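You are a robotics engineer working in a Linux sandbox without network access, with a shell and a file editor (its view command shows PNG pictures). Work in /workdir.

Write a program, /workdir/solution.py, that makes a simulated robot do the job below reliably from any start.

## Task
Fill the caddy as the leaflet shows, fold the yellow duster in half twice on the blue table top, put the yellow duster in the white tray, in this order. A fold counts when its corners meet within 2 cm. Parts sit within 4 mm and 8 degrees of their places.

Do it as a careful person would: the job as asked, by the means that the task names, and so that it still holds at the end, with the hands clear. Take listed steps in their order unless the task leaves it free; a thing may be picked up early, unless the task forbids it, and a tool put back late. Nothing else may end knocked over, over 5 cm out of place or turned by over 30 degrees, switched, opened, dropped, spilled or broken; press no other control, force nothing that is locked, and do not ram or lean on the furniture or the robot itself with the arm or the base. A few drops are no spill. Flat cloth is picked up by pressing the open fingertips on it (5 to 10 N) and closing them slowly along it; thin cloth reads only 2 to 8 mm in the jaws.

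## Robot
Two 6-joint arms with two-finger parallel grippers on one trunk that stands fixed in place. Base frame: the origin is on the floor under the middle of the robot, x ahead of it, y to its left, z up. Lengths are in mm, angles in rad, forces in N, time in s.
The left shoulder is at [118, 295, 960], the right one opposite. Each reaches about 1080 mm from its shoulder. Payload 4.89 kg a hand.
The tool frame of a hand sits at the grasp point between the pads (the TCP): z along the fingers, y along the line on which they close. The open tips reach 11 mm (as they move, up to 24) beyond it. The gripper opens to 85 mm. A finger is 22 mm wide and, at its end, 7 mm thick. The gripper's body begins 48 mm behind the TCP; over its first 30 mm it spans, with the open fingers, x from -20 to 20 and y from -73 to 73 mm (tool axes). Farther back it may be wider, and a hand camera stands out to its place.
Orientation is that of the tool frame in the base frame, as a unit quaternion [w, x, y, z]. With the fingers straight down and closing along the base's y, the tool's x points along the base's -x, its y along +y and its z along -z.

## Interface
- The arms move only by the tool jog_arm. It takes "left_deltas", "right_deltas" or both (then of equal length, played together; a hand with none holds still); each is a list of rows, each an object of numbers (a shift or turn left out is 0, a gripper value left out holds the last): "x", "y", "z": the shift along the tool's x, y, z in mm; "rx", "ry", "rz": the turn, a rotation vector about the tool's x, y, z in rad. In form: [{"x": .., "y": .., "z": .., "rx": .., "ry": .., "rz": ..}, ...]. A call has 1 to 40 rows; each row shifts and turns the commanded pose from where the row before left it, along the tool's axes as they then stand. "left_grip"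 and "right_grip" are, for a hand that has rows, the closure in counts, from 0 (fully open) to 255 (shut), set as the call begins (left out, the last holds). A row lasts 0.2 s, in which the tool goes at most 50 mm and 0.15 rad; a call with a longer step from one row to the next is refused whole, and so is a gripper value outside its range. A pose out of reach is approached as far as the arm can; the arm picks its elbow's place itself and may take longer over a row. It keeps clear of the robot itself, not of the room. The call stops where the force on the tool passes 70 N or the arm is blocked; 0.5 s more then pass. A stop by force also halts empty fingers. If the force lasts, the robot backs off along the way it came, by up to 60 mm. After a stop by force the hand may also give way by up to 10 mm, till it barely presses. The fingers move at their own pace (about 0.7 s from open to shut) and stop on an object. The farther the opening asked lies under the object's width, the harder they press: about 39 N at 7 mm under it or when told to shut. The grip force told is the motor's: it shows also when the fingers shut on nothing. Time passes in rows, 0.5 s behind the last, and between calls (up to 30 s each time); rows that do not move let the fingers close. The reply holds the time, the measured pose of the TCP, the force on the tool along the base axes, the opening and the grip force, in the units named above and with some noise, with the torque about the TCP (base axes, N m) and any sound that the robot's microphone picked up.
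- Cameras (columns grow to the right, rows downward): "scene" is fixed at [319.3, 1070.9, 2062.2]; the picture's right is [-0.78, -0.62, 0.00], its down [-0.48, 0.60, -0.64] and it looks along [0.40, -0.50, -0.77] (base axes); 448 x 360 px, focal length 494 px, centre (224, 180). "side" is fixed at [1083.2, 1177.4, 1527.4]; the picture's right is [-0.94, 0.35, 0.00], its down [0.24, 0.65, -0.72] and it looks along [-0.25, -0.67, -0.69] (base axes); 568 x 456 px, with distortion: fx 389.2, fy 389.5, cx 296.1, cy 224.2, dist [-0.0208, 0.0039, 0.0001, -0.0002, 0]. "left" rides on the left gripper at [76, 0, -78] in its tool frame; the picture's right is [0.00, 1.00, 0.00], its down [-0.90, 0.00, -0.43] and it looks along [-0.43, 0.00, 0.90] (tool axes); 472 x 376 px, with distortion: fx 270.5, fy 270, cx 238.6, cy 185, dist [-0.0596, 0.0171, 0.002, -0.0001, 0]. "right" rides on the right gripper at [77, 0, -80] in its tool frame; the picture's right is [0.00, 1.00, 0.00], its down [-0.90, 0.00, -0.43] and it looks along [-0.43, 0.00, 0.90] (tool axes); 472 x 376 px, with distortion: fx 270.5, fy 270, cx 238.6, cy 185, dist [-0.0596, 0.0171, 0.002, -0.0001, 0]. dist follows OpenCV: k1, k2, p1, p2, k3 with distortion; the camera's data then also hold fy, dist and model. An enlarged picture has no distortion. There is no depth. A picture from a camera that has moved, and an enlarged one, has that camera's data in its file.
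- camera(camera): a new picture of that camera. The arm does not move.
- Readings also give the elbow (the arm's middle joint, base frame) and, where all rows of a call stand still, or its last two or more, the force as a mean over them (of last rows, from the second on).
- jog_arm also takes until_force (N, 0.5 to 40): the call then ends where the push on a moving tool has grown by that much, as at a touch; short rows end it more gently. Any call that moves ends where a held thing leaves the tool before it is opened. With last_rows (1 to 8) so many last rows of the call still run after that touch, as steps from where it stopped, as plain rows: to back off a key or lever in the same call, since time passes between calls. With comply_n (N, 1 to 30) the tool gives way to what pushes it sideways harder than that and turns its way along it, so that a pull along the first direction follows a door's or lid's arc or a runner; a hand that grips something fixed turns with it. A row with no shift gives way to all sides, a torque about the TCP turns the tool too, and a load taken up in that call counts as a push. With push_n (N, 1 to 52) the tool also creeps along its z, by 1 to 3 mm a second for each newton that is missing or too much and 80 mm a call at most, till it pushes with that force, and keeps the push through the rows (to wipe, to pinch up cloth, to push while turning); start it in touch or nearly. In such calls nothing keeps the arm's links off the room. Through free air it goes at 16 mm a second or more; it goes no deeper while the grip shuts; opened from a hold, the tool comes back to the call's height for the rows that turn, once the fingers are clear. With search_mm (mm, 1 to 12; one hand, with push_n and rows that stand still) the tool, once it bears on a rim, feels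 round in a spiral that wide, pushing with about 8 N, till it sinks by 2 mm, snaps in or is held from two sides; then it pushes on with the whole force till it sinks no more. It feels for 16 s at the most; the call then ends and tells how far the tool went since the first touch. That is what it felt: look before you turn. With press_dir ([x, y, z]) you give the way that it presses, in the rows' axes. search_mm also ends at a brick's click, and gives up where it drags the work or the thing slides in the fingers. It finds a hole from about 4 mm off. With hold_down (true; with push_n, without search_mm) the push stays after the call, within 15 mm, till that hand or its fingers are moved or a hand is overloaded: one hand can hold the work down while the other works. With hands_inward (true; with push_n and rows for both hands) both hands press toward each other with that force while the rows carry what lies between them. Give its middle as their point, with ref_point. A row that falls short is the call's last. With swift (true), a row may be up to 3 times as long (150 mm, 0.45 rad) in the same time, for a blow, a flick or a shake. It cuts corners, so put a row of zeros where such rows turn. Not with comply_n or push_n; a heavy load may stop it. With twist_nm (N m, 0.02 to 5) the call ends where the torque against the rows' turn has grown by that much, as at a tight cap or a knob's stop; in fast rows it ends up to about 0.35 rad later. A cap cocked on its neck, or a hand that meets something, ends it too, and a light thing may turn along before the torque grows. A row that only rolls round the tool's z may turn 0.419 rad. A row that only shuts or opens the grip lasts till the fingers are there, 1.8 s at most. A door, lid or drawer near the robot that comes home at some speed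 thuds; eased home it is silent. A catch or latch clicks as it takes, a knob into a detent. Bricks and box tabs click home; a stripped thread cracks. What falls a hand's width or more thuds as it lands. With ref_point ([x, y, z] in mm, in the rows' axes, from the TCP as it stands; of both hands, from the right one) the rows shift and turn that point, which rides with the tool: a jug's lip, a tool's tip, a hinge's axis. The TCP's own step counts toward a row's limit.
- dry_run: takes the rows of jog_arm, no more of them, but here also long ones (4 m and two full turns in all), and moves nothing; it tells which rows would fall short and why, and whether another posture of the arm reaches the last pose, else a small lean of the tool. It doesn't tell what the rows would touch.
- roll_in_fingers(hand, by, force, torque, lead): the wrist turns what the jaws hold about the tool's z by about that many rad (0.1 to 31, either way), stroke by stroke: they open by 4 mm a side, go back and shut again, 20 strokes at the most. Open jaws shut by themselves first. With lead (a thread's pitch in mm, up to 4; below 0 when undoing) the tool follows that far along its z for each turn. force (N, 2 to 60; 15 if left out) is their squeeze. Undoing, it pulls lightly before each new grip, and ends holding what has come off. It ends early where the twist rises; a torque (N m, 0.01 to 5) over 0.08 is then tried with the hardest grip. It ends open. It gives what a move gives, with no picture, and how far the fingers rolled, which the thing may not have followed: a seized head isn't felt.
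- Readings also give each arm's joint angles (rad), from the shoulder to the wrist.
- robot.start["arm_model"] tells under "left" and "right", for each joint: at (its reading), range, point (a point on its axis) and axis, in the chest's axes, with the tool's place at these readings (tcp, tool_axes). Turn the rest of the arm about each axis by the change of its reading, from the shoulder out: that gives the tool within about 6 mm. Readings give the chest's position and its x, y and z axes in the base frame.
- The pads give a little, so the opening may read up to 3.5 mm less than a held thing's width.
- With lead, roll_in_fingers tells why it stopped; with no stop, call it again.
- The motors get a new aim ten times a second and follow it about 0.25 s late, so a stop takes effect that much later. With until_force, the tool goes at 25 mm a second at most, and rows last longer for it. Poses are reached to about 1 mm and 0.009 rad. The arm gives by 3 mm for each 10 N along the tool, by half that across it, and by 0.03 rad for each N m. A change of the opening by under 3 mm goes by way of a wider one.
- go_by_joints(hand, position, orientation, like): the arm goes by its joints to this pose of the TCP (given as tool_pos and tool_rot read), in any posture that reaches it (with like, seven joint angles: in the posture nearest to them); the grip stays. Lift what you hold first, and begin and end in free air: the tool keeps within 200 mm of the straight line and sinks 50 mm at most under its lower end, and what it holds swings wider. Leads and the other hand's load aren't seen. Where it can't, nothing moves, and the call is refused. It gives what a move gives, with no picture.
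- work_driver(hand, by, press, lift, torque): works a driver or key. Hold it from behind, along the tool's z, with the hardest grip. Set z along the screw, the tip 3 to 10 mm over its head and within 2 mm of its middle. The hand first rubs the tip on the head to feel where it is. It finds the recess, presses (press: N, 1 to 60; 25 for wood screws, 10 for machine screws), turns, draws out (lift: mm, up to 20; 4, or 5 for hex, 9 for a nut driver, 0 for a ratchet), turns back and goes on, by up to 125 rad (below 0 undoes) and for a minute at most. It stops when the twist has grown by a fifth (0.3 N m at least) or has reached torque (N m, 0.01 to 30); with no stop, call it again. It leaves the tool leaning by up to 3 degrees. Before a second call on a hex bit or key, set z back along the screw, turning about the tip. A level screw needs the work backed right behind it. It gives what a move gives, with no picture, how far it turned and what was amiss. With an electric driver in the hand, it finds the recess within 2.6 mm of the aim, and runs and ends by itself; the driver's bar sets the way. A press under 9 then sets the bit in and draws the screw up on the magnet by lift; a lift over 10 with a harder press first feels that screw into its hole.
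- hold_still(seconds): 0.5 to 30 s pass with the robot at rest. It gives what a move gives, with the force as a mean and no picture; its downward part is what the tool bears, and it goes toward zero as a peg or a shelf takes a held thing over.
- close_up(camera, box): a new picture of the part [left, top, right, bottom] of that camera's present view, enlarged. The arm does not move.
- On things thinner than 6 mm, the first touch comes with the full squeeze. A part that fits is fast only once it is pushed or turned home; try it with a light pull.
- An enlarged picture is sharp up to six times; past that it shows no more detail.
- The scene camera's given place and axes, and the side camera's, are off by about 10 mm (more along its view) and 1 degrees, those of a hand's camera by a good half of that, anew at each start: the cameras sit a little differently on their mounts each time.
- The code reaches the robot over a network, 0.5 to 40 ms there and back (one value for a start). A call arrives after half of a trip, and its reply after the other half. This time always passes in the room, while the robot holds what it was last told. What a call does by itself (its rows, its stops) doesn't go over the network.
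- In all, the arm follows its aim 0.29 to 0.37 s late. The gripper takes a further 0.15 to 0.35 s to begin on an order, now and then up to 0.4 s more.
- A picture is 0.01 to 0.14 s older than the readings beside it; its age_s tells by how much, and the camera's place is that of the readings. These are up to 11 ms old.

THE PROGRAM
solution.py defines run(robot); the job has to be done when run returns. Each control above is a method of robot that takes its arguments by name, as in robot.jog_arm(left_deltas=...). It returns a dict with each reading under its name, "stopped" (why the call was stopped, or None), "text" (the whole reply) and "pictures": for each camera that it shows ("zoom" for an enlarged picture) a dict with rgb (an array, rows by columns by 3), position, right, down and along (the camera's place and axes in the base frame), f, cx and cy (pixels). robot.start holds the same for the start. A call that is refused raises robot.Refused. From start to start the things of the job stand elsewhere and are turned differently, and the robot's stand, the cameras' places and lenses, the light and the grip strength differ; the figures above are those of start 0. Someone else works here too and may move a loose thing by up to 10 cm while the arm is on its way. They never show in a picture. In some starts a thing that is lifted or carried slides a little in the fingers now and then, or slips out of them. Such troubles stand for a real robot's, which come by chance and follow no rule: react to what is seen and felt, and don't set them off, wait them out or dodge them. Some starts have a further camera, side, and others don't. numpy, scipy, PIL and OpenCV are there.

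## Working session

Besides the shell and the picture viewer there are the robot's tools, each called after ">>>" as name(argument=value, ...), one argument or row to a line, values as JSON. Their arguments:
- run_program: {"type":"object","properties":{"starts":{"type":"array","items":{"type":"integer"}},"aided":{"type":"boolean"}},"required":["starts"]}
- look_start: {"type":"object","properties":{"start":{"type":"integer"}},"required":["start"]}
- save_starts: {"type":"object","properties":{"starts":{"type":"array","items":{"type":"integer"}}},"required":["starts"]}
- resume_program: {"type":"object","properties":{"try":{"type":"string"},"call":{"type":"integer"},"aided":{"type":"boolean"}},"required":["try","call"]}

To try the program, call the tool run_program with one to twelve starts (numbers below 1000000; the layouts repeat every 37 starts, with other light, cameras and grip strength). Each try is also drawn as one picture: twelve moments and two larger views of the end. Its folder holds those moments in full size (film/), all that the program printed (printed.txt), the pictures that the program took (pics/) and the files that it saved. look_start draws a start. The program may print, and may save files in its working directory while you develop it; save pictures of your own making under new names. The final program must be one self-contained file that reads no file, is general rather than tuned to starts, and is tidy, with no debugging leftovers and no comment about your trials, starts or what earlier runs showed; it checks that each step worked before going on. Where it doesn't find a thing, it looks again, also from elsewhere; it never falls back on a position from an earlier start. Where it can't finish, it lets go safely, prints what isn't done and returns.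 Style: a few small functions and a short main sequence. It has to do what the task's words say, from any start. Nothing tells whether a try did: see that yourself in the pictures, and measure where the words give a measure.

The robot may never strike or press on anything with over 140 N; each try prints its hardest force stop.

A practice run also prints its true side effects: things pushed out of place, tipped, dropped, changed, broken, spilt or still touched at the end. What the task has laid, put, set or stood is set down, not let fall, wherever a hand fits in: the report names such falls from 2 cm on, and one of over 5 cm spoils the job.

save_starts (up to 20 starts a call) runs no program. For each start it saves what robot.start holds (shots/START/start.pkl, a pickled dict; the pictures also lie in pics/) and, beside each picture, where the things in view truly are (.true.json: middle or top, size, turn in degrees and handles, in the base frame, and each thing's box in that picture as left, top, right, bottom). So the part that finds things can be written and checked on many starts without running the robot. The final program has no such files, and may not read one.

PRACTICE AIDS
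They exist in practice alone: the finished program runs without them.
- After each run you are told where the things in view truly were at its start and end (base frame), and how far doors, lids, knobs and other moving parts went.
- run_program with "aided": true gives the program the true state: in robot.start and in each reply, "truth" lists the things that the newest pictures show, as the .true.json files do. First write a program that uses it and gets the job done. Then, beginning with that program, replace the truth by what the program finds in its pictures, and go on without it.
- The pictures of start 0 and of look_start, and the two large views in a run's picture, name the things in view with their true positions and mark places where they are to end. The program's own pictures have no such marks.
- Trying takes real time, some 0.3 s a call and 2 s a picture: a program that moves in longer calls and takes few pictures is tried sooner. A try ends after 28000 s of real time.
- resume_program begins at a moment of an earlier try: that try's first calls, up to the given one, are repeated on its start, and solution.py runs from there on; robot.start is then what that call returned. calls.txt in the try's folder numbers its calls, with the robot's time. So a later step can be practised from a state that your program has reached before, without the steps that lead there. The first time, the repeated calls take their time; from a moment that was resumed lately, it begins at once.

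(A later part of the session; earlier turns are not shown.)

```bash
cd /workdir; cat lab.py; cat keep/90_duster_old.py
```

```text
# ======== lab: experiments on the true state
import os, sys, json, glob
def ticket():
    for k in range(99):
        try: os.mkdir('/tmp/queue/%d' % k); return k
        except FileExistsError: pass
G = SimpleNamespace()
def true_corners(): return np.array(_R.truth['yellow duster']['own_corners'], float)
def tf(p): return str(local(G.room.table, np.asarray(p)[..., :3]).round().astype(int).tolist()).replace(' ', '')
def note(tag):
    d = _R.truth.get('yellow duster') or {}
    log(tag, 'w %.1f %.1f' % (G.arms[0].opening, G.arms[1].opening), tf(true_corners()), d.get('lies_open'))
def tip(arm): return carry(arm.pose, [finger_tip(arm.opening) * Z])[0]
def peek(arms, width=70):
    for arm in arms:
        lens = arm.lens; p = local(arm.pose @ arm.camera_in_tool, tip(arm)); size = np.array(lens['rgb'].shape[1::-1])
        m = np.array([lens['cx'], lens['cy']]) + lens['f'] * p[:2] / p[2]; half = size * min(0.999, lens["f"] * width / p[2] / size[1]) / 2
        m = np.clip(m, half, size - half); _R.close_up(camera=arm.name, box=np.r_[m - half, m + half].tolist())
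def lab_room(robot, layout=None):
    start = robot.start
    if layout is not None:
        robot.start = pickle.load(open('/workdir/shots/%d/start.pkl' % layout, 'rb'))
    readings = dict(robot.start)
    arms = [Arm(robot, name, readings) for name in ('left', 'right')]
    readings.update({k: v for k, v in start.items() if k != 'pictures'})
    if layout is None:
        for layout in range(37):
            T = {t['name']: t for f in glob.glob('/workdir/shots/%d/pics/*.true.json' % layout) for t in json.load(open(f))['things']}
            if all(norm(np.subtract(t['centre'], T[n]['centre'])) < 4 for n, t in _R.truth.items() if n in T and t.get('centre')): break
        for arm in arms: park(arm)
    else: T = {t['name']: t for f in glob.glob('/workdir/shots/%d/pics/*.true.json' % layout) for t in json.load(open(f))['things']}
    _R.camera(camera='scene'); T.update(_R.truth)
    t = T['blue table top']; room = Room(facing_away(pose(t['top'], np.radians(t['yaw'] + 90) * Z)))
    room.board, room.caddy = room.table @ pose((-110, 270, 9)), room.table @ pose((-32, 270, 31), np.pi / 2 * Z * (CADDY.half[0] > CADDY.half[1]))
    t = T['white tray inside']; room.tray = pose(np.add(t['top'], 18 * Z), np.radians(t['yaw']) * Z)
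    own = room.chart.own
    room.clutter = (outside(own - (175, 360, 0), (95, 150)) < 0) | (norm(own - (175, -30, 0)) < 100) | (own[..., 0] > 305)
    G.arms = arms = sorted(arms, key=lambda arm: norm(arm.shoulder - at(room.table))); G.room = room
    for part in PARTS:
        t = T[part.name]; h = part.shape.height
        part.pose = pose(t['centre'], np.radians(t['yaw'] + 90) * Z) @ pose(turn=(t['tilt'] > 45) * np.pi / 2 * X) @ pose(-h / 2 * Z)
    log('layout', layout); return arms, room, T
def clear_parts(arm, room, T):
    spots = [room.table @ pose((-250 + 60 * k, 430, 0)) for k in range(3)] if arm.side > 0 else [room.table @ pose((-255 + 60 * k, -560, 0)) for k in range(3)]
    for part in PARTS:
        if local(room.table, middle_of(part))[1] > 175: continue
        c = middle_of(part); low = part.pose[2, 2] < 0.7
        hold = frame(c * [1, 1, 0] + (760 + 4 if low else c[2] + part.shape.height / 2 - 2) * Z, axis(part.pose, 2) if low else axis(part.pose, 0), -Z)
        if abs(arm.roll(hold)) > 1.6: hold = hold @ pose(turn=np.pi * Z)
        if not arm.reaches(shifted(hold, 170 * Z)): hold = frame(at(hold), axis(hold, 0), -Z + 0.3 * axis(hold, 0) * np.sign(axis(hold, 0) @ (at(hold) - arm.shoulder)))
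        sky = Skyline(room, PARTS); travel(arm, sky, shifted(hold, 70 * Z), opening=68, speed=240); arm.go(hold); arm.grip(0); part.pose = None
        goal = shifted(hold, (at(spots.pop()) - c) * [1, 1, 0]); arm.go(arm.within_reach(shifted(hold, 170 * Z)), shifted(goal, 170 * Z), shifted(goal, 12 * Z), speed=240)
        arm.go(shifted(goal, -12 * Z), speed=25, until_force=3); arm.grip(68); arm.go(shifted(goal, 170 * Z), speed=240)
def overview_shot():
    park(G.arms[1]); look(G.arms[0], G.room.table, true_corners().mean(axis=0) * [1, 1, 0] + 740 * Z, (-60, 0, 400), sky=G.sky)

DUSTER = 325
def style(opening, bite, tilt, keep, steps=1, force=7): return SimpleNamespace(opening=opening, bite=bite, tilt=np.radians(tilt), keep=keep, steps=steps, force=force)
PLAIN = style(40, 38, 0, 0)
def steps_at(points, outs, tilt=0): return np.c_[points, bearing(outs) + 0 * points[:, 0], np.full(len(points), tilt)]
def bite_at(edges, outs, s):
    p = edges - (s.bite - s.opening / 2) * outs; p[:, 2] = G.room.ground(p)
    return steps_at(p, outs, s.tilt)
def closed(start, s): return start - np.c_[heading(start[:, 3]) * s.keep * s.opening / 2, np.zeros((len(start), 2))]
def pinch(paths, start, s):
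    touch_down(paths, G.sky, s.opening)
    for w in np.linspace(s.opening, 0, s.steps + 1)[1:]:
        rows = {arm: [np.r_[arm.pose[:3, :3].T @ (-heading(st[3]) * s.keep * s.opening / 2 / s.steps), 0, 0, 0], np.zeros(6)] for arm, st in zip(paths, start)}
        if w == 0: rows = {arm: r + [np.zeros(6)] * 3 for arm, r in rows.items()}
        jog(rows, opening=w, push_n=s.force)
    weak = [arm for arm in paths if arm.readings[arm.name + '_gripper_force'] < 12]
    if weak:
        before = [(a.opening, a.readings[a.name + '_gripper_force']) for a in weak]; jog({arm: [np.zeros(6)] for arm in weak}, opening=0)
        log('  weak', before, [(a.opening, a.readings[a.name + '_gripper_force']) for a in weak])
    note('pinched'); peek(paths)
    if min(arm.opening for arm in paths) < 1: raise Trouble('missed')
def let_loose(arms, opening=40, back=False):
    jog({arm: [np.zeros(6)] for arm in arms}, opening=opening)
    if back: note('opened'); peek(arms)
    away = {arm: -45 * axis(arm.pose, 2) if back else 40 * Z for arm in arms}
    move({arm: [shifted(arm.pose, away[arm])] for arm in arms}, speed=60)
    if back: peek(arms, 110)
    move({arm: [shifted(arm.pose, 50 * Z - 15 * level(at(arm.pose) - arm.shoulder))] for arm in arms}, speed=150); note('loose')
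def effort(arms, steps):
    steps = np.array(steps)[..., :3]
    crossing = unit(steps[:, 0] - steps[:, -1]) @ unit(arms[-1].shoulder - arms[0].shoulder)
    return sum(strain(arm, steps[:, k]).max() for k, arm in enumerate(arms)) + 8 * max(crossing.max() - 0.2, 0)
def easiest(arms, ways, extra=0):
    for k in np.argsort(np.array([effort(arms, steps) for steps in ways]) + extra)[:14]:
        paths = hand_paths(arms, G.sky, ways[k])
        if paths: return paths, k
    raise Trouble('no way')
def leans(paths): return ' '.join(str(np.degrees(np.arccos(-p[:, 2, 2].clip(-1, 1))).round().astype(int).tolist()).replace(' ', '') for p in paths.values())
def spread(start0, s, span, tent, tilt=0.5, z=10):
    arms, room, ways, extra = G.arms, G.room, [], []
    length, head, tail = (215, 230, 0) if tent else (DUSTER - s.bite, 162, 162)
    for rank, (lane, side) in enumerate(lanes(arms, room, length, head, tail, 75)[:6]):
        for start in (start0, start0[::-1]):
            line = side * axis(lane, 1)
            ahead = np.sign(np.cross(start[0, :3] - start[1, :3], heading(start[:, 3]).sum(axis=0))[2] * np.cross(line, axis(lane, 0))[2])
            stop = lambda x, z, span=span, tilt=0: steps_at(pair(carry(lane, [(x, 0, z)])[0], bearing(line), span), np.array([line, -line]) if tent else ahead * axis(lane, 0), tilt)
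            down = [stop(-length - 75, length + 20), stop(-length - 5, length - 25), stop(-length / 2, length / 2 - 8), stop(0, z, tilt=0 if tent or ahead > 0 else -tilt)]
            first = stop(-length - 75, length + 50, min(span, norm(start[0, :3] - start[1, :3]) + 60))
            if tent and np.cross(start[0, :3] - start[1, :3], start[0, :3] - _R.truth['yellow duster']['centre'])[2] * np.cross(line, axis(lane, 0))[2] < 0: continue
            ways.append([start, *blend(closed(start, s), first, (0, 0.25, 0.6, 1), (80, 0.55 * length, 0.35 * length, 0)), *down]); extra.append(0.5 * rank)
    paths, k = easiest(arms, ways, np.array(extra))
    log('tent' if tent else 'sheet', tf(ways[k][0]), tf(ways[k][-1]), leans(paths), 'flap', 'ahead' if heading(ways[k][-1][0, 3]) @ (ways[k][-1] - ways[k][-2])[0, :3] > 0 else 'behind')
    pinch(paths, ways[k][0], s)
    follow(paths, slice(1, 5), speed=160)
    follow(paths, slice(5, 6), speed=120); note('hung')
    follow(paths, slice(6, None), speed=110); note('laid'); peek(arms)
    let_loose(arms); peek(arms, 110)
def folding(corners, targets, s, f, single=None):
    """corners, targets: 2x3"""
    lines = [level(ends[1] - ends[0]) for ends in (corners, targets)]
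    outs = [np.cross(Z, line) * np.sign(np.cross(Z, line) @ (corners - targets).mean(axis=0)) for line in lines]
    span = min(norm(corners[1] - corners[0]), DUSTER) - 2 * f.side
    edges = corners.mean(axis=0) + np.outer((-span / 2, span / 2), lines[0])
    ends = targets.mean(axis=0) + np.outer((2 - span / 2, span / 2 - 2), lines[1]) + (s.bite + f.short) * outs[1]
    if single is not None: edges, ends = corners[:1] + single * lines[0], targets[:1] + single * lines[1] + (s.bite + f.short) * outs[1]
    ends[:, 2] = G.room.ground(ends)
    start, end = bite_at(edges, outs[0], s), steps_at(ends, outs[1], -np.radians(f.tilt))
    return [start, *blend(closed(start, s), end, np.array((0.02, 0.17, 0.35, 0.55, 0.8, 0.96, 1)), (25, 72, 105, 108, 72, 26, f.z))]
def carry_over(arms, ways, s, f):
    paths, k = easiest(arms, ways); log('fold', tf(ways[k][0]), tf(ways[k][-1]), leans(paths))
    pinch(paths, ways[k][0], s); follow(paths, speed=100); note('over'); log('  force', *[a.force for a in arms]); peek(arms)
    let_loose(arms, f.release, back=True); return k
def gaps(C, pairs): return [int(norm(C[a] - C[b])) for a, b in pairs]
def attempt(f, *a, **k):
    try: return f(*a, **k)
    except Trouble as t: log('!!', t); let_loose(G.arms); return None
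def flatten(s, rounds=4):
    for k in range(rounds):
        C = true_corners(); mid = np.array(_R.truth['yellow duster']['centre'], float); share = _R.truth['yellow duster']['lies_open']
        sides = norm(C - np.roll(C, 1, axis=0))
        if share > 0.9 and sides.min() > 295: return True
        if share < 0.3:
            i = [1, 3]; outs = level(C[i] - mid); attempt(spread, bite_at(C[i], outs, PLAIN), PLAIN, 400, True)
        else:
            def way(j):
                P = C[[j, j - 1]]; line = level(P[1] - P[0]); out = np.cross(Z, line) * np.sign(np.cross(Z, line) @ (P.mean(axis=0) - mid))
                return P, line, out
            js = sorted(range(4), key=lambda j: -min(sides[j], 305) + 0.5 * (C[j, 2] + C[j - 1, 2]) + 3 * min(effort(G.arms, [C[[j, j - 1]]]), effort(G.arms, [C[[j - 1, j]]])))
            P, line, out = way(js[0]); use = s if share > 0.6 else PLAIN; side = 14 if share > 0.6 else 24
            attempt(spread, bite_at(P + side * np.array([line, -line]), out, use), use, DUSTER - 2 * side - (4 if share > 0.6 else 0), False)
        overview_shot(); note('state')
    return _R.truth['yellow duster']['lies_open'] > 0.8
def fold_one(s, f):
    C = true_corners(); orders = [np.roll(o, k) for o in (np.arange(4), np.arange(4)[::-1]) for k in range(4)]
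    k = attempt(carry_over, G.arms, [folding(C[o[:2]], C[o[:1:-1]], s, f) for o in orders], s, f)
    if k is None: return None
    overview_shot(); o = orders[k]; log('FOLD1', o, gaps(true_corners(), [(o[0], o[3]), (o[1], o[2])])); return o
def fold_two(o, s, f, single):
    C = true_corners(); stacks = np.array([(C[o[0]] + C[o[3]]) / 2, (C[o[1]] + C[o[2]]) / 2]); mid = np.array(_R.truth['yellow duster']['centre'], float)
    line = level(stacks[1] - stacks[0]); inward = np.cross(Z, line) * np.sign(np.cross(Z, line) @ (mid - stacks.mean(axis=0)))
    ways = [folding(np.array([a, a + 150 * inward]), np.array([b, b + 150 * inward]), s, f, single) for a, b in (stacks, stacks[::-1])]
    k = attempt(carry_over, G.arms[:1], ways, s, f)
    overview_shot(); C = true_corners(); log('FOLD2', int(norm(C[:, None] - C).max())); return k
def lift_test(s):
    C = true_corners(); mid = np.array(_R.truth['yellow duster']['centre'], float); out = level(C.mean(axis=0) - mid)
    start = bite_at(C.mean(axis=0)[None], out, s); up = closed(start, s)
    way = [start, up + (0, 0, 40, 0, 0), up + np.r_[-60 * out + 150 * Z, 0, 0], up + np.r_[-10 * out + 40 * Z, 0, 0], up + (0, 0, 8, 0, 0)]
    paths, k = easiest(G.arms[:1], [way]); pinch(paths, start, s); follow(paths, slice(1, 3), speed=120); note('LIFTED'); peek(paths)
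    follow(paths, slice(3, None), speed=120); let_loose(G.arms[:1], 25); overview_shot()
def release_style(tilt, release=14, z=7, short=0, side=14): return SimpleNamespace(tilt=tilt, release=release, z=z, short=short, side=side)

def lay_ways(start, span, length, lane, side, tilt, z, signs=None):
    line = side * axis(lane, 1); n = len(start)
    if signs is None: signs = [np.sign(np.cross(start[0, :3] - start[1, :3], heading(start[:, 3]).sum(axis=0))[2] * np.cross(line, axis(lane, 0))[2])] if n == 2 else (1, -1)
    for ahead in signs:
        stop = lambda x, z, tilt=0: steps_at(pair(carry(lane, [(x, 0, z)])[0], bearing(line), span)[:n], ahead * axis(lane, 0), ahead * tilt)
        down = [stop(-length - 75, length + 20), stop(-length - 5, length - 25, tilt / 3), stop(-length / 2, length / 2 - 8, tilt * 0.7), stop(0, z, tilt)]
        first = stop(-length - 75, length + 40)
        e = -TABLE_HALF[0] - local(G.room.table, at(lane))[0]
        if G.over == 'edge': first, down = stop(e - 55, length + 40), [stop(e - 55, 50), stop(e + 10, 38, tilt / 2), stop(e / 2, 25, tilt * 0.8), stop(0, z, tilt)]
        if G.over == 'rim': first, down = stop(-length - 95, length + 50), [stop(-length - 90, length + 3), stop(-length - 10, length - 30, tilt / 3), stop(-length / 2, length / 2, tilt * 0.7), stop(0, z, tilt)]
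        yield [start, *blend(start, first, (0, 0.1, 0.6, 1), (60, length + 10, 0.4 * (length + 40), 0)), *down]
def lay(arms, starts, s, span, length, lanes_, tilt=0.6, z=12, release=22):
    ways, extra = [], []
    for rank, (lane, side) in enumerate(lanes_):
        for start in starts:
            for way in lay_ways(start, span, length, lane, side, tilt, z):
                ways.append(way); extra.append(0.5 * rank + 0.3 * abs(wrapped(way[-1][0, 3] - start[0, 3])))
    paths, k = easiest(arms, ways, np.array(extra)); log('lay', tf(ways[k][0]), tf(ways[k][-1]), leans(paths))
    pinch(paths, ways[k][0], s)
    follow(paths, slice(1, 6), speed=130); note('hung'); peek(arms, 200)
    follow(paths, slice(6, None), speed=100); note('laid'); peek(arms); G.last = arms[0].pose
    let_loose(arms, release, back=True); overview_shot(); return k
def edge_lanes(x, y=-12): G.over = 'edge'; return [(G.room.table @ pose((x, y, 0)), 1 if G.arms[0].side > 0 else -1)]
def inner(points, line):
    p = np.array(points); p[:, 2] = G.room.ground(p); return steps_at(p, np.cross(Z, line))
def tent_one(s, inset=22, **k):
    C = true_corners(); starts = []; orders = [np.roll(np.arange(4), -j) for j in range(4)]
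    for o in orders:
        a, b = (C[o[0]] + C[o[1]]) / 2, (C[o[2]] + C[o[3]]) / 2; line = level(b - a); starts.append(inner([a + inset * line, b - inset * line], line))
    attempt(lay, G.arms, starts, s, DUSTER - 2 * inset - 4, 155, edge_lanes(-145), **k)
    C = true_corners(); o = min(orders, key=lambda o: norm(C[o[0]] - C[o[1]]) + norm(C[o[2]] - C[o[3]])); log('FOLD1', gaps(C, [o[:2], o[2:]])); return o
def tent_two(o, s, inset=81, **k):
    C = true_corners(); a, b = (C[o[0]] + C[o[1]]) / 2, (C[o[2]] + C[o[3]]) / 2; mid = np.array(_R.truth['yellow duster']['centre'], float)
    line = np.cross(Z, level(b - a)); line *= np.sign(line @ (mid - a))
    attempt(lay, G.arms[:1], [inner([(a + b) / 2 + inset * line], line)], s, 0, 155, edge_lanes(-125), **k)
    C = true_corners(); log('FOLD2', int(norm(C[:, None] - C).max()))
def tray_lay(s, **k):
    C = true_corners(); mid = np.array(_R.truth['yellow duster']['centre'], float); arm = G.arms[0]
    out = axis(G.room.table, 0); edge = mid + out * (160 - (mid - C.mean(axis=0)) @ out)
    G.over = 'rim'; lanes_ = [(G.room.tray @ pose((4 - TRAY_HEIGHT) * Z, j * np.pi / 2 * Z) @ pose(G.tray_x * X), 1) for j in range(4)]
    attempt(lay, [arm], [bite_at(edge[None], out, s)], s, 0, 85 + G.tray_x, lanes_, **k)
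    C = true_corners(); log('TRAY', int(norm(C[:, None] - C).max()), local(G.room.tray, C).round().tolist())
def tent_two2(o, s, inset=22, **k):
    C = true_corners(); a, b = (C[o[0]] + C[o[1]]) / 2, (C[o[2]] + C[o[3]]) / 2; mid = np.array(_R.truth['yellow duster']['centre'], float)
    line = np.cross(Z, level(b - a)); line *= np.sign(line @ (mid - a)); P = (a + b) / 2 + np.outer((inset, 160 - inset), line)
    attempt(lay, G.arms, [inner(P, line), inner(P[::-1], line)], s, 160 - 2 * inset - 2, 135, edge_lanes(-145, 20), **k)
    C = true_corners(); log('FOLD2', int(norm(C[:, None] - C).max()))
# ---------------------------------------------------------------- the duster

DUSTER = 325


def see_duster(arms, room, sky, near):
    """The duster's outline, from pictures taken above a spot near it."""
    park(arms[1])
    views = [look(arms[0], room.table, near + room.table[:3, :3] @ (x, y, 0), (-50, 0, 370), sky=sky)
             for x, y in ((-90, -100), (90, -100), (90, 100), (-90, 100))]
    chart = Chart(shifted(room.table, near - at(room.table) + 3 * Z), (400, 400), 1.5)
    total = weight = 0
    for view in views:
        pixels = view.project(chart.points)
        seen = sample(view.clear, pixels) * unit(at(view.camera) - chart.points)[..., 2] ** 30
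        total, weight = total + seen * sample(view.shows["yellow"], pixels), weight + seen
    mask = next(blobs(wide_pieces(total > 0.5 * weight, 12 / chart.cell)), None)
    if mask is None:
        raise Trouble("the duster was not found")
    cells = max(cv2.findContours(np.uint8(mask), cv2.RETR_EXTERNAL, cv2.CHAIN_APPROX_NONE)[0], key=len)[:, 0]
    return chart.points[cells[:, 1], cells[:, 0]] - 3 * Z


def area(outline):
    return cv2.contourArea(np.float32(outline[:, :2]))


def four_corners(outline):
    """The outline's points that reach farthest into the corners of the smallest rectangle round it."""
    angle = np.radians(cv2.minAreaRect(np.float32(outline[:, :2]))[2])
    return outline[np.argmax(outline @ heading(angle + np.pi / 4 + np.arange(4) * np.pi / 2).T, axis=0)]


def on_ground(room, points, ridges):
    """Steps with the fingertips on whatever lies under these points."""
    return np.c_[points[..., :2], room.ground(points), ridges]


def effort(arms, steps):
    """How far the hands must stretch for these steps, and how much the arms cross."""
    steps = np.array(steps)[..., :3]
    crossing = unit(steps[:, 0] - steps[:, -1]) @ unit(arms[-1].shoulder - arms[0].shoulder)
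    return sum(strain(arm, steps[:, k]).max() for k, arm in enumerate(arms)) + 8 * max(crossing.max(), 0)


def easiest(arms, sky, ways):
    """The hands' paths for the easiest of these ways, each a list of steps, that they can go; and its number."""
    for k in np.argsort([effort(arms, steps) for steps in ways])[:12]:
        paths = hand_paths(arms, sky, ways[k])
        if paths:
            return paths, k
    raise Trouble("the hands cannot get to the duster")


def laying(lane, side, span, length, splay=0):
    if splay:
        return [in_lane(lane, side, span, x, z) for x, z in ((-length - 30, length + 30), (-length - 30, length - splay), (-length / 2, length / 2.6), (0, 12))]
    return [in_lane(lane, side, span, x, z) for x, z in ((-length - 75, length + 20), (-length - 5, length - 25), (-length / 2, length / 2 - 8), (0, 12))]


def spread(arms, room, sky, grips, span, length, head, tail, force=7, splay=0, stretch=False):
    """Take the duster at two places, lift it, and draw it onto the table."""
    ways = []
    for lane, side in lanes(arms, room, length, head, tail, 75)[:4]:
        for start in (grips, grips[::-1]):
            down = laying(lane, side, span, length, splay)
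            first = in_lane(lane, side, min(span, norm(grips[0, :3] - grips[1, :3]) + 60), -length - 75, length + 50)
            ways.append([start, *blend(start, first, (0, 0.25, 0.6, 1), (80, 0.55 * length, 0.35 * length, 0)), *down])
    paths, k = easiest(arms, sky, ways)
    log('way', k, local(room.table, ways[k][0][:, :3]).round(), local(room.table, ways[k][-1][:, :3]).round(), [np.degrees(np.arccos(-paths[a][:, 2, 2].clip(-1, 1))).round() for a in arms])
    pinch(paths, sky, force); note('pinched')
    follow(paths, slice(1, 5), speed=160); note('lifted')
    if stretch:
        u = level(at(arms[0].pose) - at(arms[1].pose))
        for _ in range(14):
            move({arms[0]: [shifted(arms[0].pose, 10 * u)], arms[1]: [shifted(arms[1].pose, -10 * u)]}, speed=50)
            pull = (arms[1].force - arms[0].force) @ u / 2
            log('  span', norm(np.subtract(*[carry(a.pose, [24 * Z])[0] for a in arms])), pull)
            if pull > 2.5: break
    follow(paths, slice(5, 6), speed=120); note('hung')
    follow(paths, slice(6, None), speed=110); note('laid')
    let_loose(arms)


def folding(room, corners, targets, inset, short):
    """The steps that take two corners over onto their targets."""
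    ahead = level((targets - corners).mean(axis=0))
    inward, inward_end = (level(ends[::-1] - ends) for ends in (corners, targets))
    start = on_ground(room, corners + inset * ahead + 20 * inward, bearing(-inward))
    end = on_ground(room, targets - short * ahead + 20 * inward_end, bearing(-inward_end))
    return [start, *blend(start, end, (0.02, 0.17, 0.35, 0.55, 0.8, 0.96, 1), (25, 75, 112, 115, 75, 28, 12))]


def fold(arms, room, sky, corners, inset=10, short=10):
    """Fold along the long sides; returns the corners that were folded onto."""
    choices = [np.roll(order, k, axis=0) for order in (corners, corners[::-1]) for k in range(4)]
    choices = [c for c in choices if norm(c[0] - c[3]) > 0.75 * DUSTER]
    paths, k = easiest(arms, sky, [folding(room, c[:2], c[:1:-1], inset, short) for c in choices])
    log('fold', local(room.table, choices[k])[:, :2].round().tolist(), [np.degrees(np.arccos(-paths[a][[0, -1], 2, 2].clip(-1, 1))).round() for a in arms])
    pinch(paths, sky); note('pinched')
    follow(paths, speed=100); note('over')
    let_loose(arms)
    return choices[k][:1:-1]


def fold_single(arm, room, sky, corners, inset=10, short=10):
    choices = [np.roll(corners, k, axis=0) for k in range(4)]
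    ways = []
    for c in [c for c in choices if norm(c[0] - c[3]) > 0.75 * DUSTER]:
        steps = np.array(folding(room, c[:2], c[:1:-1], inset, short))
        ways.append(np.c_[steps[..., :3].mean(axis=1), steps[:, 0, 3]][:, None])
    paths, k = easiest([arm], sky, ways)
    pinch(paths, sky); note('pinched')
    follow(paths, speed=100); note('over')
    let_loose([arm])


def slide(arms, room, sky, corners, force=4):
    """Press on the folded strip with both hands and slide it to where both can fold it."""
    sides = sorted(np.diff(corners, axis=0)[:2], key=norm)
    ways = []
    for lane, _ in lanes(arms, room, DUSTER - 15, DUSTER / 4, DUSTER / 4, 0)[:4]:
        for old, new in grid([0, np.pi], [0, np.pi]):
            start = pair(corners.mean(axis=0), bearing(sides[1]) + old, 220)
            end = pair(carry(lane, [(15 - DUSTER / 2, 0, 0)])[0], bearing(axis(lane, 0)) + new, 220)
            ways.append(blend(start, end, np.linspace(0, 1, 6), np.zeros(6)))
    paths, k = easiest(arms, sky, ways)
    log('slide', local(room.table, ways[k][0][:, :3]).round().tolist(), local(room.table, ways[k][-1][:, :3]).round().tolist())
    touch_down(paths, sky, 20)
    for arm in arms:
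        paths[arm] = shifted(paths[arm], (at(arm.pose) - at(paths[arm][0]))[2] * Z)
    follow(paths, speed=50, push_n=force); note('slid')
    let_loose(arms, 20)
    return ways[k][-1][:, :3].mean(axis=0)


def put_in_tray(arms, room, sky, corners, open_corner, inset=22):
    """Take the folded duster by its four corners and lay it in the tray."""
    outward = level(open_corner - corners.mean(axis=0))
    start = on_ground(room, (open_corner - inset * outward)[None], bearing(outward))[0]
    length, ways = DUSTER / np.sqrt(2) - inset, []
    for turn in np.pi / 4 + np.arange(4) * np.pi / 2:
        lane = room.tray @ pose((4 - TRAY_HEIGHT) * Z, turn * Z)
        ridge = start[3] + wrapped(bearing(axis(lane, 0)) - start[3])
        end = DUSTER / np.sqrt(8) - inset
        stops = carry(lane, [(end - length - 25, 0, length + 50), (end - length - 20, 0, length + 5), (end - length + 25, 0, length - 30), (end, 0, 12)])
        up = [start + (0, 0, 40, 0), start + np.r_[-100 * outward + (length + 50) * Z, 0]]
        ways.append(np.r_[[start], up, np.c_[stops, np.full(4, ridge)]][:, None])
    for arm in sorted(arms, key=lambda arm: strain(arm, np.array([start[:3], at(room.tray)])).sum()):
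        try:
            paths, k = easiest([arm], sky, ways)
        except Trouble:
            continue
        if arm is not arms[0]:
            park(arms[0])
        pinch(paths, sky); note('pinched')
        follow(paths, slice(1, 4), speed=130); note('hung')
        follow(paths, slice(4, None), speed=80); note('laid')
        return let_loose([arm], 30)
    raise Trouble("the hands cannot get to the duster")
```

```bash
cd /workdir; ls runs | tail -40; cat tools/pics.py tools/mosaic.py tools/lg.sh tools/data.py tools/cases.py; for d in runs/021_*; do echo $d; cat $d/log.txt 2>/dev/null | grep -E "layout|tent|sheet|state|!!" | cut -c1-200; done | head -120
```

```text
018_start120
018_start123
018_start128
018_start134
018_start139
018_start146
019_start151
019_start154
019_start163
019_start165
019_start168
019_start170
019_start174
019_start176
019_start191
019_start213
020_start15
020_start28
021_start15
021_start17
021_start20
021_start22
021_start52
021_start54
021_start57
021_start59
021_start89
021_start91
021_start94
021_start96
022_start52
023_start52
024_start52
025_start52
026_start52
027_start52
028_start52
029_start52
030_start52
031_start52
"""pics.py cols scale start:call ... : pictures of the given calls of the newest try at each start"""
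import sys; sys.path.insert(0,'/workdir/tools')
from replay import *
F=[];L=[];C={}
for a in sys.argv[3:]:
    n,c=a.split(':'); d=trydir(int(n)) if '_' not in n else '/workdir/runs/'+n.replace('_','_start')
    R=C.setdefault(d,None) or records(d); C[d]=R
    lo,hi=(list(map(int,c.split('-')))*2)[:2]
    ks=[k for k in range(lo,min(hi+1,len(R))) if R[k][2].get('pictures')] or [max(k for k in range(lo+1) if R[k][2].get('pictures'))]
    for k in ks:
        for p in R[k][2]['pictures'].values(): F.append(p['file']); L.append(f'{n}:{k}')
mosaic(F,int(sys.argv[1]),'/workdir/view/a.png',float(sys.argv[2]),L)
import sys, cv2, numpy as np
def mosaic(files, cols, out, scale=1.0, labels=None):
    ims=[cv2.imread(f) if isinstance(f,str) else f for f in files]
    ims=[np.zeros((10,10,3),np.uint8) if i is None else i for i in ims]
    ims=[cv2.resize(i,None,fx=scale,fy=scale,interpolation=cv2.INTER_CUBIC if scale>1 else cv2.INTER_AREA) if scale!=1 else i for i in ims]
    h=max(i.shape[0] for i in ims); w=max(i.shape[1] for i in ims)
    rows=(len(ims)+cols-1)//cols
    M=np.zeros((rows*h,cols*w,3),np.uint8)
    for k,i in enumerate(ims):
        r,c=divmod(k,cols); M[r*h:r*h+i.shape[0],c*w:c*w+i.shape[1]]=i
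        if labels: cv2.putText(M,str(labels[k]),(c*w+3,r*h+16),0,0.55,(0,0,255),2)
    cv2.imwrite(out,M)
if __name__=='__main__':
    fs=sys.argv[4:]
    mosaic(fs,int(sys.argv[2]),sys.argv[1],float(sys.argv[3]),[f.split('/')[-1][:-4] for f in fs])
#!/bin/bash
# lg.sh dir : cloth lines of a log
grep -v "inspect\|seated\|lowered\|hold \|plan \|caddy\|room\|survey\|sank" $1/log.txt | sed 's/array//g; s/  */ /g' | tr -d '\n' | sed 's/\( *[0-9]* #[0-9]*\)/\n\1/g'; echo
"""Offline access to the collected picture sets."""
import sys,pickle,glob,types; sys.path.insert(0,'/workdir/tools'); sys.path.insert(0,'/workdir')
import numpy as np, cv2
from mosaic import mosaic
def build(extra=()):
    m=types.ModuleType('S')
    for f in sorted(glob.glob('/workdir/src/[0-9]*.py'))+list(extra):
        exec(compile(open(f).read(),f,'exec'),m.__dict__)
    return m
class FakeArm:
    def __init__(s): s.mount_error=np.eye(4); s.balance=None; s.pose=None; s.opening=None
def load(S,path):
    d=pickle.load(open(path,'rb')); arm=FakeArm(); views=[]
    for tag,p,tool,op in d['out']:
        p=dict(p); p['rgb']=cv2.imdecode(p['rgb'],1); arm.pose,arm.opening=tool,op
        v=S.View(p,arm); v.tag=tag; views.append(v)
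    T=d['truth']; t=T['blue table top']; a=np.radians(t['yaw']+90)
    return types.SimpleNamespace(views=views,arm=arm,truth=T,TF=S.pose(t['top'],a*S.Z),d=d,name=path.split('start')[1].split('/')[0])
def sets(): return sorted(glob.glob('/workdir/runs/*/data.pkl'))
def bgr(v): return np.clip(v.rgb[:,:,::-1],0,255).astype(np.uint8).copy()
def calibrate(S,D):
    t=D.truth['track care caddy']; T=S.pose(np.array(t['centre'])*[1,1,0]+[0,0,771],np.radians(t['yaw']+90)*S.Z)
    vs=[D.views[i] for i in (1,2,3,4,5,7,11,12)]
    D.caddy,q=S.fit_edges(S.CADDY,T,vs,(9,9,9,6,6,4,3,2,1.5,1.5),[30,30,30,0,0,.1],calibrate=True); return q
def true_pose(S,D,part):
    """upright parts only"""
    t=D.truth[part.name]; return S.pose(np.array(t['centre'])-[0,0,t['size'][2]/2],np.radians(t['yaw']+90)*S.Z)
def draw(S,v,shape,T,im=None,s=1,col=(0,255,0)):
    im=cv2.resize(bgr(v),None,fx=s,fy=s,interpolation=cv2.INTER_CUBIC) if im is None else im
    p,t=shape.edges(S.local(T,S.at(v.camera)))
    for q in (v.project(S.carry(T,p))+.5)*s-.5: cv2.circle(im,tuple(np.round(q*4).astype(int).tolist()),4,col,-1,cv2.LINE_AA,2)
    return im
def use(S,g): g.update({k:v for k,v in S.__dict__.items() if not k.startswith('__')})

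PAL=dict(table=(120,80,40),wood=(90,130,150),brass=(0,120,120),white=(255,255,255),black=(60,60,60),yellow=(0,255,255),blue=(255,0,0),red=(0,0,255),pink=(200,100,255),orange=(0,120,255))
def classes(v):
    im=np.zeros(v.rgb.shape,np.uint8); im[:]=(0,90,0)
    for n in ['brass','table','wood','white','black','yellow','blue','red','pink','orange']: im[v.shows[n]]=PAL[n]
    im[v.clear==0]//=3
    return im
"""Case(S, dir): room and arm after explore (cached), views and truth at any call."""
import sys,os; sys.path.insert(0,'/workdir/tools')
from replay import *
class Case:
    def __init__(s,S,d,fresh=False):
        s.S,s.d=S,trydir(d); s.name=s.d.split('start')[-1]; s.R=records(s.d); f=s.d+'/room.pkl'
        rb=Replay(s.d); s.readings=dict(rb.start); arms=[S.Arm(rb,n,s.readings) for n in ('left','right')]
        if fresh or not os.path.exists(f):
            table=S.find_table(rb,arms); main,helper=sorted(arms,key=lambda a:S.norm(a.shoulder-S.at(table))); S.park(helper)
            room=S.explore(main,table)
            pickle.dump((main.name,main.mount_error,main.balance,{k:v for k,v in room.__dict__.items() if k not in('chart','fine')}),open(f,'wb'))
        name,me,bal,rd=pickle.load(open(f,'rb'))
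        s.arm,s.helper=arms if name=='left' else arms[::-1]; s.arm.mount_error,s.arm.balance=me,bal
        s.room=S.Room(rd['table']); s.room.__dict__.update(rd)
    def goto(s,k):
        for n,kw,r in s.R[:k+1]: s.readings.update({a:b for a,b in r.items() if a!='pictures'})
    def view(s,k):
        s.goto(k); p=list(decode(s.R[k][2])['pictures'].values())[0]; return s.S.View(p,s.arm)
    def pictured(s,a,b): return [k for k in range(a,min(b+1,len(s.R))) if s.R[k][2].get('pictures')]
    def truth(s,k):
        T={}
        for n,kw,r in s.R[:k+1]:
            for t in r.get('truth') or []: T[t['name']]=t
        return T
    def log(s): return [(int(l.split('#')[1].split()[0]),l.split('#')[1].split(None,1)[1].strip()) for l in open(s.d+'/log.txt') if ' #' in l]
def part(S,word): return [p for p in S.PARTS if word in p.name][0]
runs/021_start15
    4 #3 layout 15
   39 #21 tent [[-215,20,0],[-86,-89,0]] [[29,37,10],[-253,-245,10]] [0,0,0,0,0,0,0,0,0] [8,15,8,0,8,0,0,0,0] flap behind
   86 #46 state w 85.1 40.1 [[-274,29,2],[-244,-262,12],[-225,41,4],[46,54,1]] 0.51
   86 #46 sheet [[23,34,0],[-249,13,0]] [[16,98,10],[16,-178,10]] [8,0,0,0,0,0,0,0,14] [8,15,0,0,0,0,0,0,30] flap behind
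    overview_shot(); note('state')
runs/021_start17
    4 #3 layout 17
   51 #21 tent [[-87,-90,0],[-216,19,0]] [[21,101,10],[-261,-181,10]] [15,0,8,8,0,15,15,0,0] [15,15,8,8,17,15,17,21,27] flap ahead
  108 #48 state w 85.3 40.3 [[-211,63,3],[8,103,7],[-223,39,1],[-262,-171,1]] 0.32
  108 #48 sheet [[-239,-151,0],[-199,36,0]] [[27,-200,10],[-250,-200,10]] [30,8,0,0,0,0,0,0,0] [23,15,15,15,15,15,8,8,17] flap ahead
  147 #61 !! a move stopped in row 3 (left hand): the held thing left the tool; the commanded pose is now the measured one
    overview_shot(); note('state')
runs/021_start20
    4 #3 layout 20
   46 #21 tent [[-215,20,0],[-86,-89,0]] [[21,21,10],[-261,-261,10]] [0,0,0,0,0,0,0,0,0] [23,23,15,0,8,0,0,0,0] flap behind
    overview_shot(); note('state')
runs/021_start22
runs/021_start52
    4 #3 layout 15
   40 #21 tent [[-215,20,0],[-86,-89,0]] [[29,37,10],[-253,-245,10]] [0,0,0,0,0,0,0,0,0] [8,15,8,0,8,0,0,0,0] flap behind
   90 #48 state w 85.1 40.8 [[-277,25,2],[-248,-266,10],[-235,39,4],[44,49,1]] 0.50
   90 #48 sheet [[21,29,0],[-252,9,0]] [[16,98,10],[16,-178,10]] [0,0,0,0,0,0,0,0,14] [0,15,0,0,0,0,0,0,30] flap behind
    overview_shot(); note('state')
runs/021_start54
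    5 #3 layout 17
   51 #21 tent [[-87,-90,0],[-216,19,0]] [[21,101,10],[-261,-181,10]] [15,0,8,8,0,15,15,0,0] [15,15,8,8,17,15,17,21,27] flap ahead
   66 #23 !! a move fell short
   83 #30 state w 85.2 40.1 [[-115,-30,1],[-71,-98,23],[-240,-59,1],[-227,33,1]] 0.23
   83 #30 tent [[-87,-90,0],[-216,19,0]] [[21,101,10],[-261,-181,10]] [15,0,8,8,0,15,15,0,0] [15,15,8,8,17,15,17,21,27] flap ahead
   98 #32 !! a move fell short
    overview_shot(); note('state')
runs/021_start57
    5 #3 layout 20
   47 #21 tent [[-215,20,0],[-86,-89,0]] [[21,21,10],[-261,-261,10]] [0,0,0,0,0,0,0,0,0] [23,23,15,0,8,0,0,0,0] flap behind
    overview_shot(); note('state')
runs/021_start59
    4 #3 layout 22
runs/021_start89
    4 #3 layout 15
   42 #21 tent [[-215,20,0],[-86,-89,0]] [[29,37,10],[-253,-245,10]] [0,0,0,0,0,0,0,0,0] [8,15,8,0,8,0,0,0,0] flap behind
   94 #46 state w 85.2 40.0 [[-258,32,2],[-245,-263,11],[-222,38,4],[39,47,1]] 0.48
   94 #46 sheet [[16,28,0],[-233,15,0]] [[16,98,10],[16,-178,10]] [0,0,0,0,0,0,0,0,14] [8,15,0,0,0,0,0,0,30] flap behind
    overview_shot(); note('state')
runs/021_start91
    4 #3 layout 17
   52 #21 tent [[-87,-90,0],[-216,19,0]] [[21,101,10],[-261,-181,10]] [15,0,8,8,0,15,15,0,0] [15,15,8,8,17,15,17,21,27] flap ahead
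  111 #48 state w 84.8 40.5 [[-167,44,10],[24,120,16],[-187,16,1],[-276,-194,1]] 0.31
  111 #48 sheet [[-250,-180,0],[-161,15,0]] [[27,-200,10],[-250,-200,10]] [15,0,0,0,0,0,0,0,0] [23,30,30,17,15,15,8,8,17] flap ahead
  145 #62 !! missed
  165 #69 state w 84.8 40.1 [[-168,50,6],[22,118,15],[-186,25,1],[-267,-203,3]] 0.30
  165 #69 sheet [[-241,-187,0],[-160,21,0]] [[27,-200,10],[-250,-200,10]] [8,0,0,0,0,0,0,0,0] [23,30,21,17,15,15,8,8,17] flap ahead
  226 #96 state w 85.3 39.5 [[-231,-190,1],[-250,118,1],[5,-9,1],[-5,-234,16]] 0.83
  226 #96 sheet [[-219,-175,0],[-237,105,0]] [[35,-200,10],[-258,-200,10]] [6,6,5,2,0,0,0,0,0] [6,6,9,8,15,15,8,8,17] flap ahead
  256 #112 !! missed
  273 #119 state w 84.8 40.2 [[-222,-201,1],[-227,112,1],[6,-10,1],[41,-246,6]] 0.84
  310 #141 !! a move stopped in row 2 (left hand): the arm was blocked (arm near the other arm); the commanded pose is now the measured one
    except Trouble as t: log('!!', t); let_loose(G.arms); return None
runs/021_start94
    4 #3 layout 20
   45 #21 tent [[-215,20,0],[-86,-89,0]] [[21,21,10],[-261,-261,10]] [0,0,0,0,0,0,0,0,0] [23,23,15,0,8,0,0,0,0] flap behind
    overview_shot(); note('state')
runs/021_start96
```

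```bash
cd /workdir; cat tools/replay.py | head -60; for d in 021_start15 021_start17 021_start20 021_start52 021_start57 021_start89 021_start91 021_start94; do echo $d; bash tools/lg.sh runs/$d | grep -E "state|sheet|tent" | cut -c1-150; done
```

```text
"""replay(dir, hook): run the current sources offline on a try's recorded replies."""
import sys; sys.path.insert(0,'/workdir/tools')
from data import *
class Stop(BaseException): pass
def records(d):
    f=open(d+'/rec.pkl','rb'); out=[]
    while True:
        try: out.append(pickle.load(f))
        except Exception: break
    files=sorted((x for x in glob.glob(d+'/pics/*.png') if '/000_' not in x),key=lambda x:int(x.split('/')[-1].split('_')[0]))
    slots=[p for n,k,r in out[1:] for p in r.get('pictures',{}).values()]
    for p,x in zip(slots[::-1],files[::-1]): p['file']=x
    for n,p in out[0][2]['pictures'].items(): p['file']=d+f'/pics/000_{n}.png'
    return out
def decode(r):
    r=dict(r); r['pictures']={n:dict(p,rgb=cv2.imread(p['file'])[:,:,::-1].copy()) for n,p in r['pictures'].items()}; return r
class Replay:
    replay=True
    class Refused(Exception): pass
    def __init__(s,d,until=None): s.recs=records(d); s.start=decode(s.recs[0][2]); s.k=0; s.until=until
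    def __getattr__(s,name):
        def call(**k):
            s.k+=1
            if s.k>=len(s.recs) or (s.until and s.k>s.until): raise Stop()
            n,_,r=s.recs[s.k]
            if n!=name: print('diverged at',s.k,n,name); raise Stop()
            if 'refused' in r: raise s.Refused(r['refused'])
            return decode(r)
        return call
def trydir(n):
    return sorted(glob.glob(f'/workdir/runs/*_start{n}'))[-1] if isinstance(n,int) else n
def replay(n,until=None,S=None):
    """returns the module and the locals of each frame at the stop"""
    d=trydir(n); S=S or build(['/workdir/dev.py']); fr={}
    try: S.run(Replay(d,until))
    except BaseException as e:
        if not isinstance(e,Stop): import traceback; traceback.print_exc()
        tb=e.__traceback__
        while tb: fr[tb.tb_frame.f_code.co_name]=types.SimpleNamespace(**tb.tb_frame.f_locals); tb=tb.tb_next
    return S,fr
021_start15
 39 #21 tent [[-215,20,0],[-86,-89,0]] [[29,37,10],[-253,-245,10]] [0,0,0,0,0,0,0,0,0] [8,15,8,0,8,0,0,0,0] flap behind
 86 #46 state w 85.1 40.1 [[-274,29,2],[-244,-262,12],[-225,41,4],[46,54,1]] 0.51
 86 #46 sheet [[23,34,0],[-249,13,0]] [[16,98,10],[16,-178,10]] [8,0,0,0,0,0,0,0,14] [8,15,0,0,0,0,0,0,30] flap behind
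 129 #69 n.py", line 1564, in flatten overview_shot(); note('state') ~~~~~~~~~~~~~^^ File "solution.py", line 1478, in overview_shot ~~~~^^^^^^^^^^^^^
021_start17
 51 #21 tent [[-87,-90,0],[-216,19,0]] [[21,101,10],[-261,-181,10]] [15,0,8,8,0,15,15,0,0] [15,15,8,8,17,15,17,21,27] flap ahead
 108 #48 state w 85.3 40.3 [[-211,63,3],[8,103,7],[-223,39,1],[-262,-171,1]] 0.32
 108 #48 sheet [[-239,-151,0],[-199,36,0]] [[27,-200,10],[-250,-200,10]] [30,8,0,0,0,0,0,0,0] [23,15,15,15,15,15,8,8,17] flap ahead
 156 #66 n.py", line 1564, in flatten overview_shot(); note('state') ~~~~~~~~~~~~~^^ File "solution.py", line 1478, in overview_shot ~~~~^^^^^^^^^^^^^
021_start20
 46 #21 tent [[-215,20,0],[-86,-89,0]] [[21,21,10],[-261,-261,10]] [0,0,0,0,0,0,0,0,0] [23,23,15,0,8,0,0,0,0] flap behind
 94 #46 n.py", line 1564, in flatten overview_shot(); note('state') ~~~~~~~~~~~~~^^ File "solution.py", line 1478, in overview_shot ~~~~^^^^^^^^^^^^^^
021_start52
 40 #21 tent [[-215,20,0],[-86,-89,0]] [[29,37,10],[-253,-245,10]] [0,0,0,0,0,0,0,0,0] [8,15,8,0,8,0,0,0,0] flap behind
 90 #48 state w 85.1 40.8 [[-277,25,2],[-248,-266,10],[-235,39,4],[44,49,1]] 0.50
 90 #48 sheet [[21,29,0],[-252,9,0]] [[16,98,10],[16,-178,10]] [0,0,0,0,0,0,0,0,14] [0,15,0,0,0,0,0,0,30] flap behind
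 138 #72 n.py", line 1564, in flatten overview_shot(); note('state') ~~~~~~~~~~~~~^^ File "solution.py", line 1478, in overview_shot ~~~~^^^^^^^^^^^^^
021_start57
 47 #21 tent [[-215,20,0],[-86,-89,0]] [[21,21,10],[-261,-261,10]] [0,0,0,0,0,0,0,0,0] [23,23,15,0,8,0,0,0,0] flap behind
 92 #43 n.py", line 1564, in flatten overview_shot(); note('state') ~~~~~~~~~~~~~^^ File "solution.py", line 1478, in overview_shot ~~~~^^^^^^^^^^^^^^
021_start89
 42 #21 tent [[-215,20,0],[-86,-89,0]] [[29,37,10],[-253,-245,10]] [0,0,0,0,0,0,0,0,0] [8,15,8,0,8,0,0,0,0] flap behind
 94 #46 state w 85.2 40.0 [[-258,32,2],[-245,-263,11],[-222,38,4],[39,47,1]] 0.48
 94 #46 sheet [[16,28,0],[-233,15,0]] [[16,98,10],[16,-178,10]] [0,0,0,0,0,0,0,0,14] [8,15,0,0,0,0,0,0,30] flap behind
 145 #70 n.py", line 1564, in flatten overview_shot(); note('state') ~~~~~~~~~~~~~^^ File "solution.py", line 1478, in overview_shot ~~~~^^^^^^^^^^^^^
021_start91
 52 #21 tent [[-87,-90,0],[-216,19,0]] [[21,101,10],[-261,-181,10]] [15,0,8,8,0,15,15,0,0] [15,15,8,8,17,15,17,21,27] flap ahead
 111 #48 state w 84.8 40.5 [[-167,44,10],[24,120,16],[-187,16,1],[-276,-194,1]] 0.31
 111 #48 sheet [[-250,-180,0],[-161,15,0]] [[27,-200,10],[-250,-200,10]] [15,0,0,0,0,0,0,0,0] [23,30,30,17,15,15,8,8,17] flap ahead
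 165 #69 state w 84.8 40.1 [[-168,50,6],[22,118,15],[-186,25,1],[-267,-203,3]] 0.30
 165 #69 sheet [[-241,-187,0],[-160,21,0]] [[27,-200,10],[-250,-200,10]] [8,0,0,0,0,0,0,0,0] [23,30,21,17,15,15,8,8,17] flap ahead
 226 #96 state w 85.3 39.5 [[-231,-190,1],[-250,118,1],[5,-9,1],[-5,-234,16]] 0.83
 226 #96 sheet [[-219,-175,0],[-237,105,0]] [[35,-200,10],[-258,-200,10]] [6,6,5,2,0,0,0,0,0] [6,6,9,8,15,15,8,8,17] flap ahead
 273 #119 state w 84.8 40.2 [[-222,-201,1],[-227,112,1],[6,-10,1],[41,-246,6]] 0.84
021_start94
 45 #21 tent [[-215,20,0],[-86,-89,0]] [[21,21,10],[-261,-261,10]] [0,0,0,0,0,0,0,0,0] [23,23,15,0,8,0,0,0,0] flap behind
 90 #44 n.py", line 1564, in flatten overview_shot(); note('state') ~~~~~~~~~~~~~^^ File "solution.py", line 1478, in overview_shot ~~~~^^^^^^^^^^^^^^
```

View /workdir/start0/pics/000_side.png

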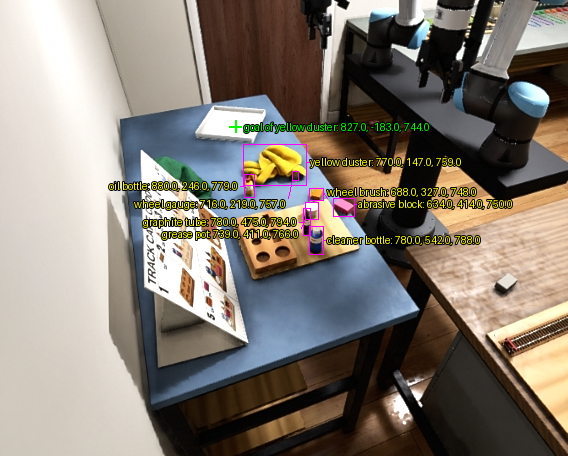

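```bash
cd /workdir; python3 tools/pics.py 4 0.9 021_15:46 021_17:48 021_52:48 021_89:46 021_91:48 021_91:69 021_91:96 021_91:119 021_54:30 031_52:129 029_52:99 031_52:170
```

```text
Traceback (most recent call last):
  File "/workdir/tools/pics.py", line 9, in <module>
    ks=[k for k in range(lo,min(hi+1,len(R))) if R[k][2].get('pictures')] or [max(k for k in range(lo+1) if R[k][2].get('pictures'))]
                                                                              ~~~^^^^^^^^^^^^^^^^^^^^^^^^^^^^^^^^^^^^^^^^^^^^^^^^^^^
  File "/workdir/tools/pics.py", line 9, in <genexpr>
    ks=[k for k in range(lo,min(hi+1,len(R))) if R[k][2].get('pictures')] or [max(k for k in range(lo+1) if R[k][2].get('pictures'))]
                                                                                                            ~^^^
IndexError: list index out of range
```

View /workdir/view/a.png

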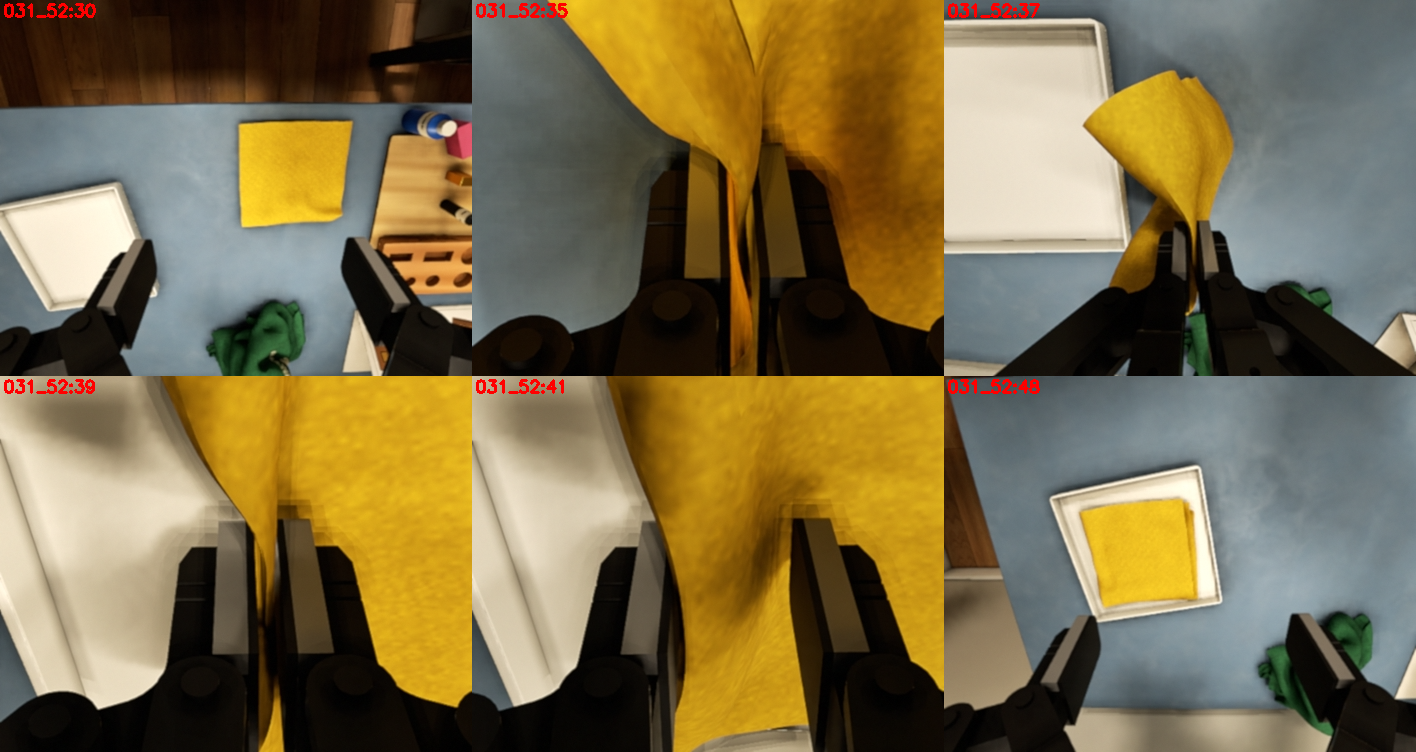

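```bash
cd /workdir; python3 tools/pics.py 4 0.9 021_15:46 021_17:48 021_52:48 021_89:46 021_91:48 021_91:69 021_91:96 021_91:119 021_54:30 021_52:71 021_20:45 021_57:42
```

```text
(no output)
```

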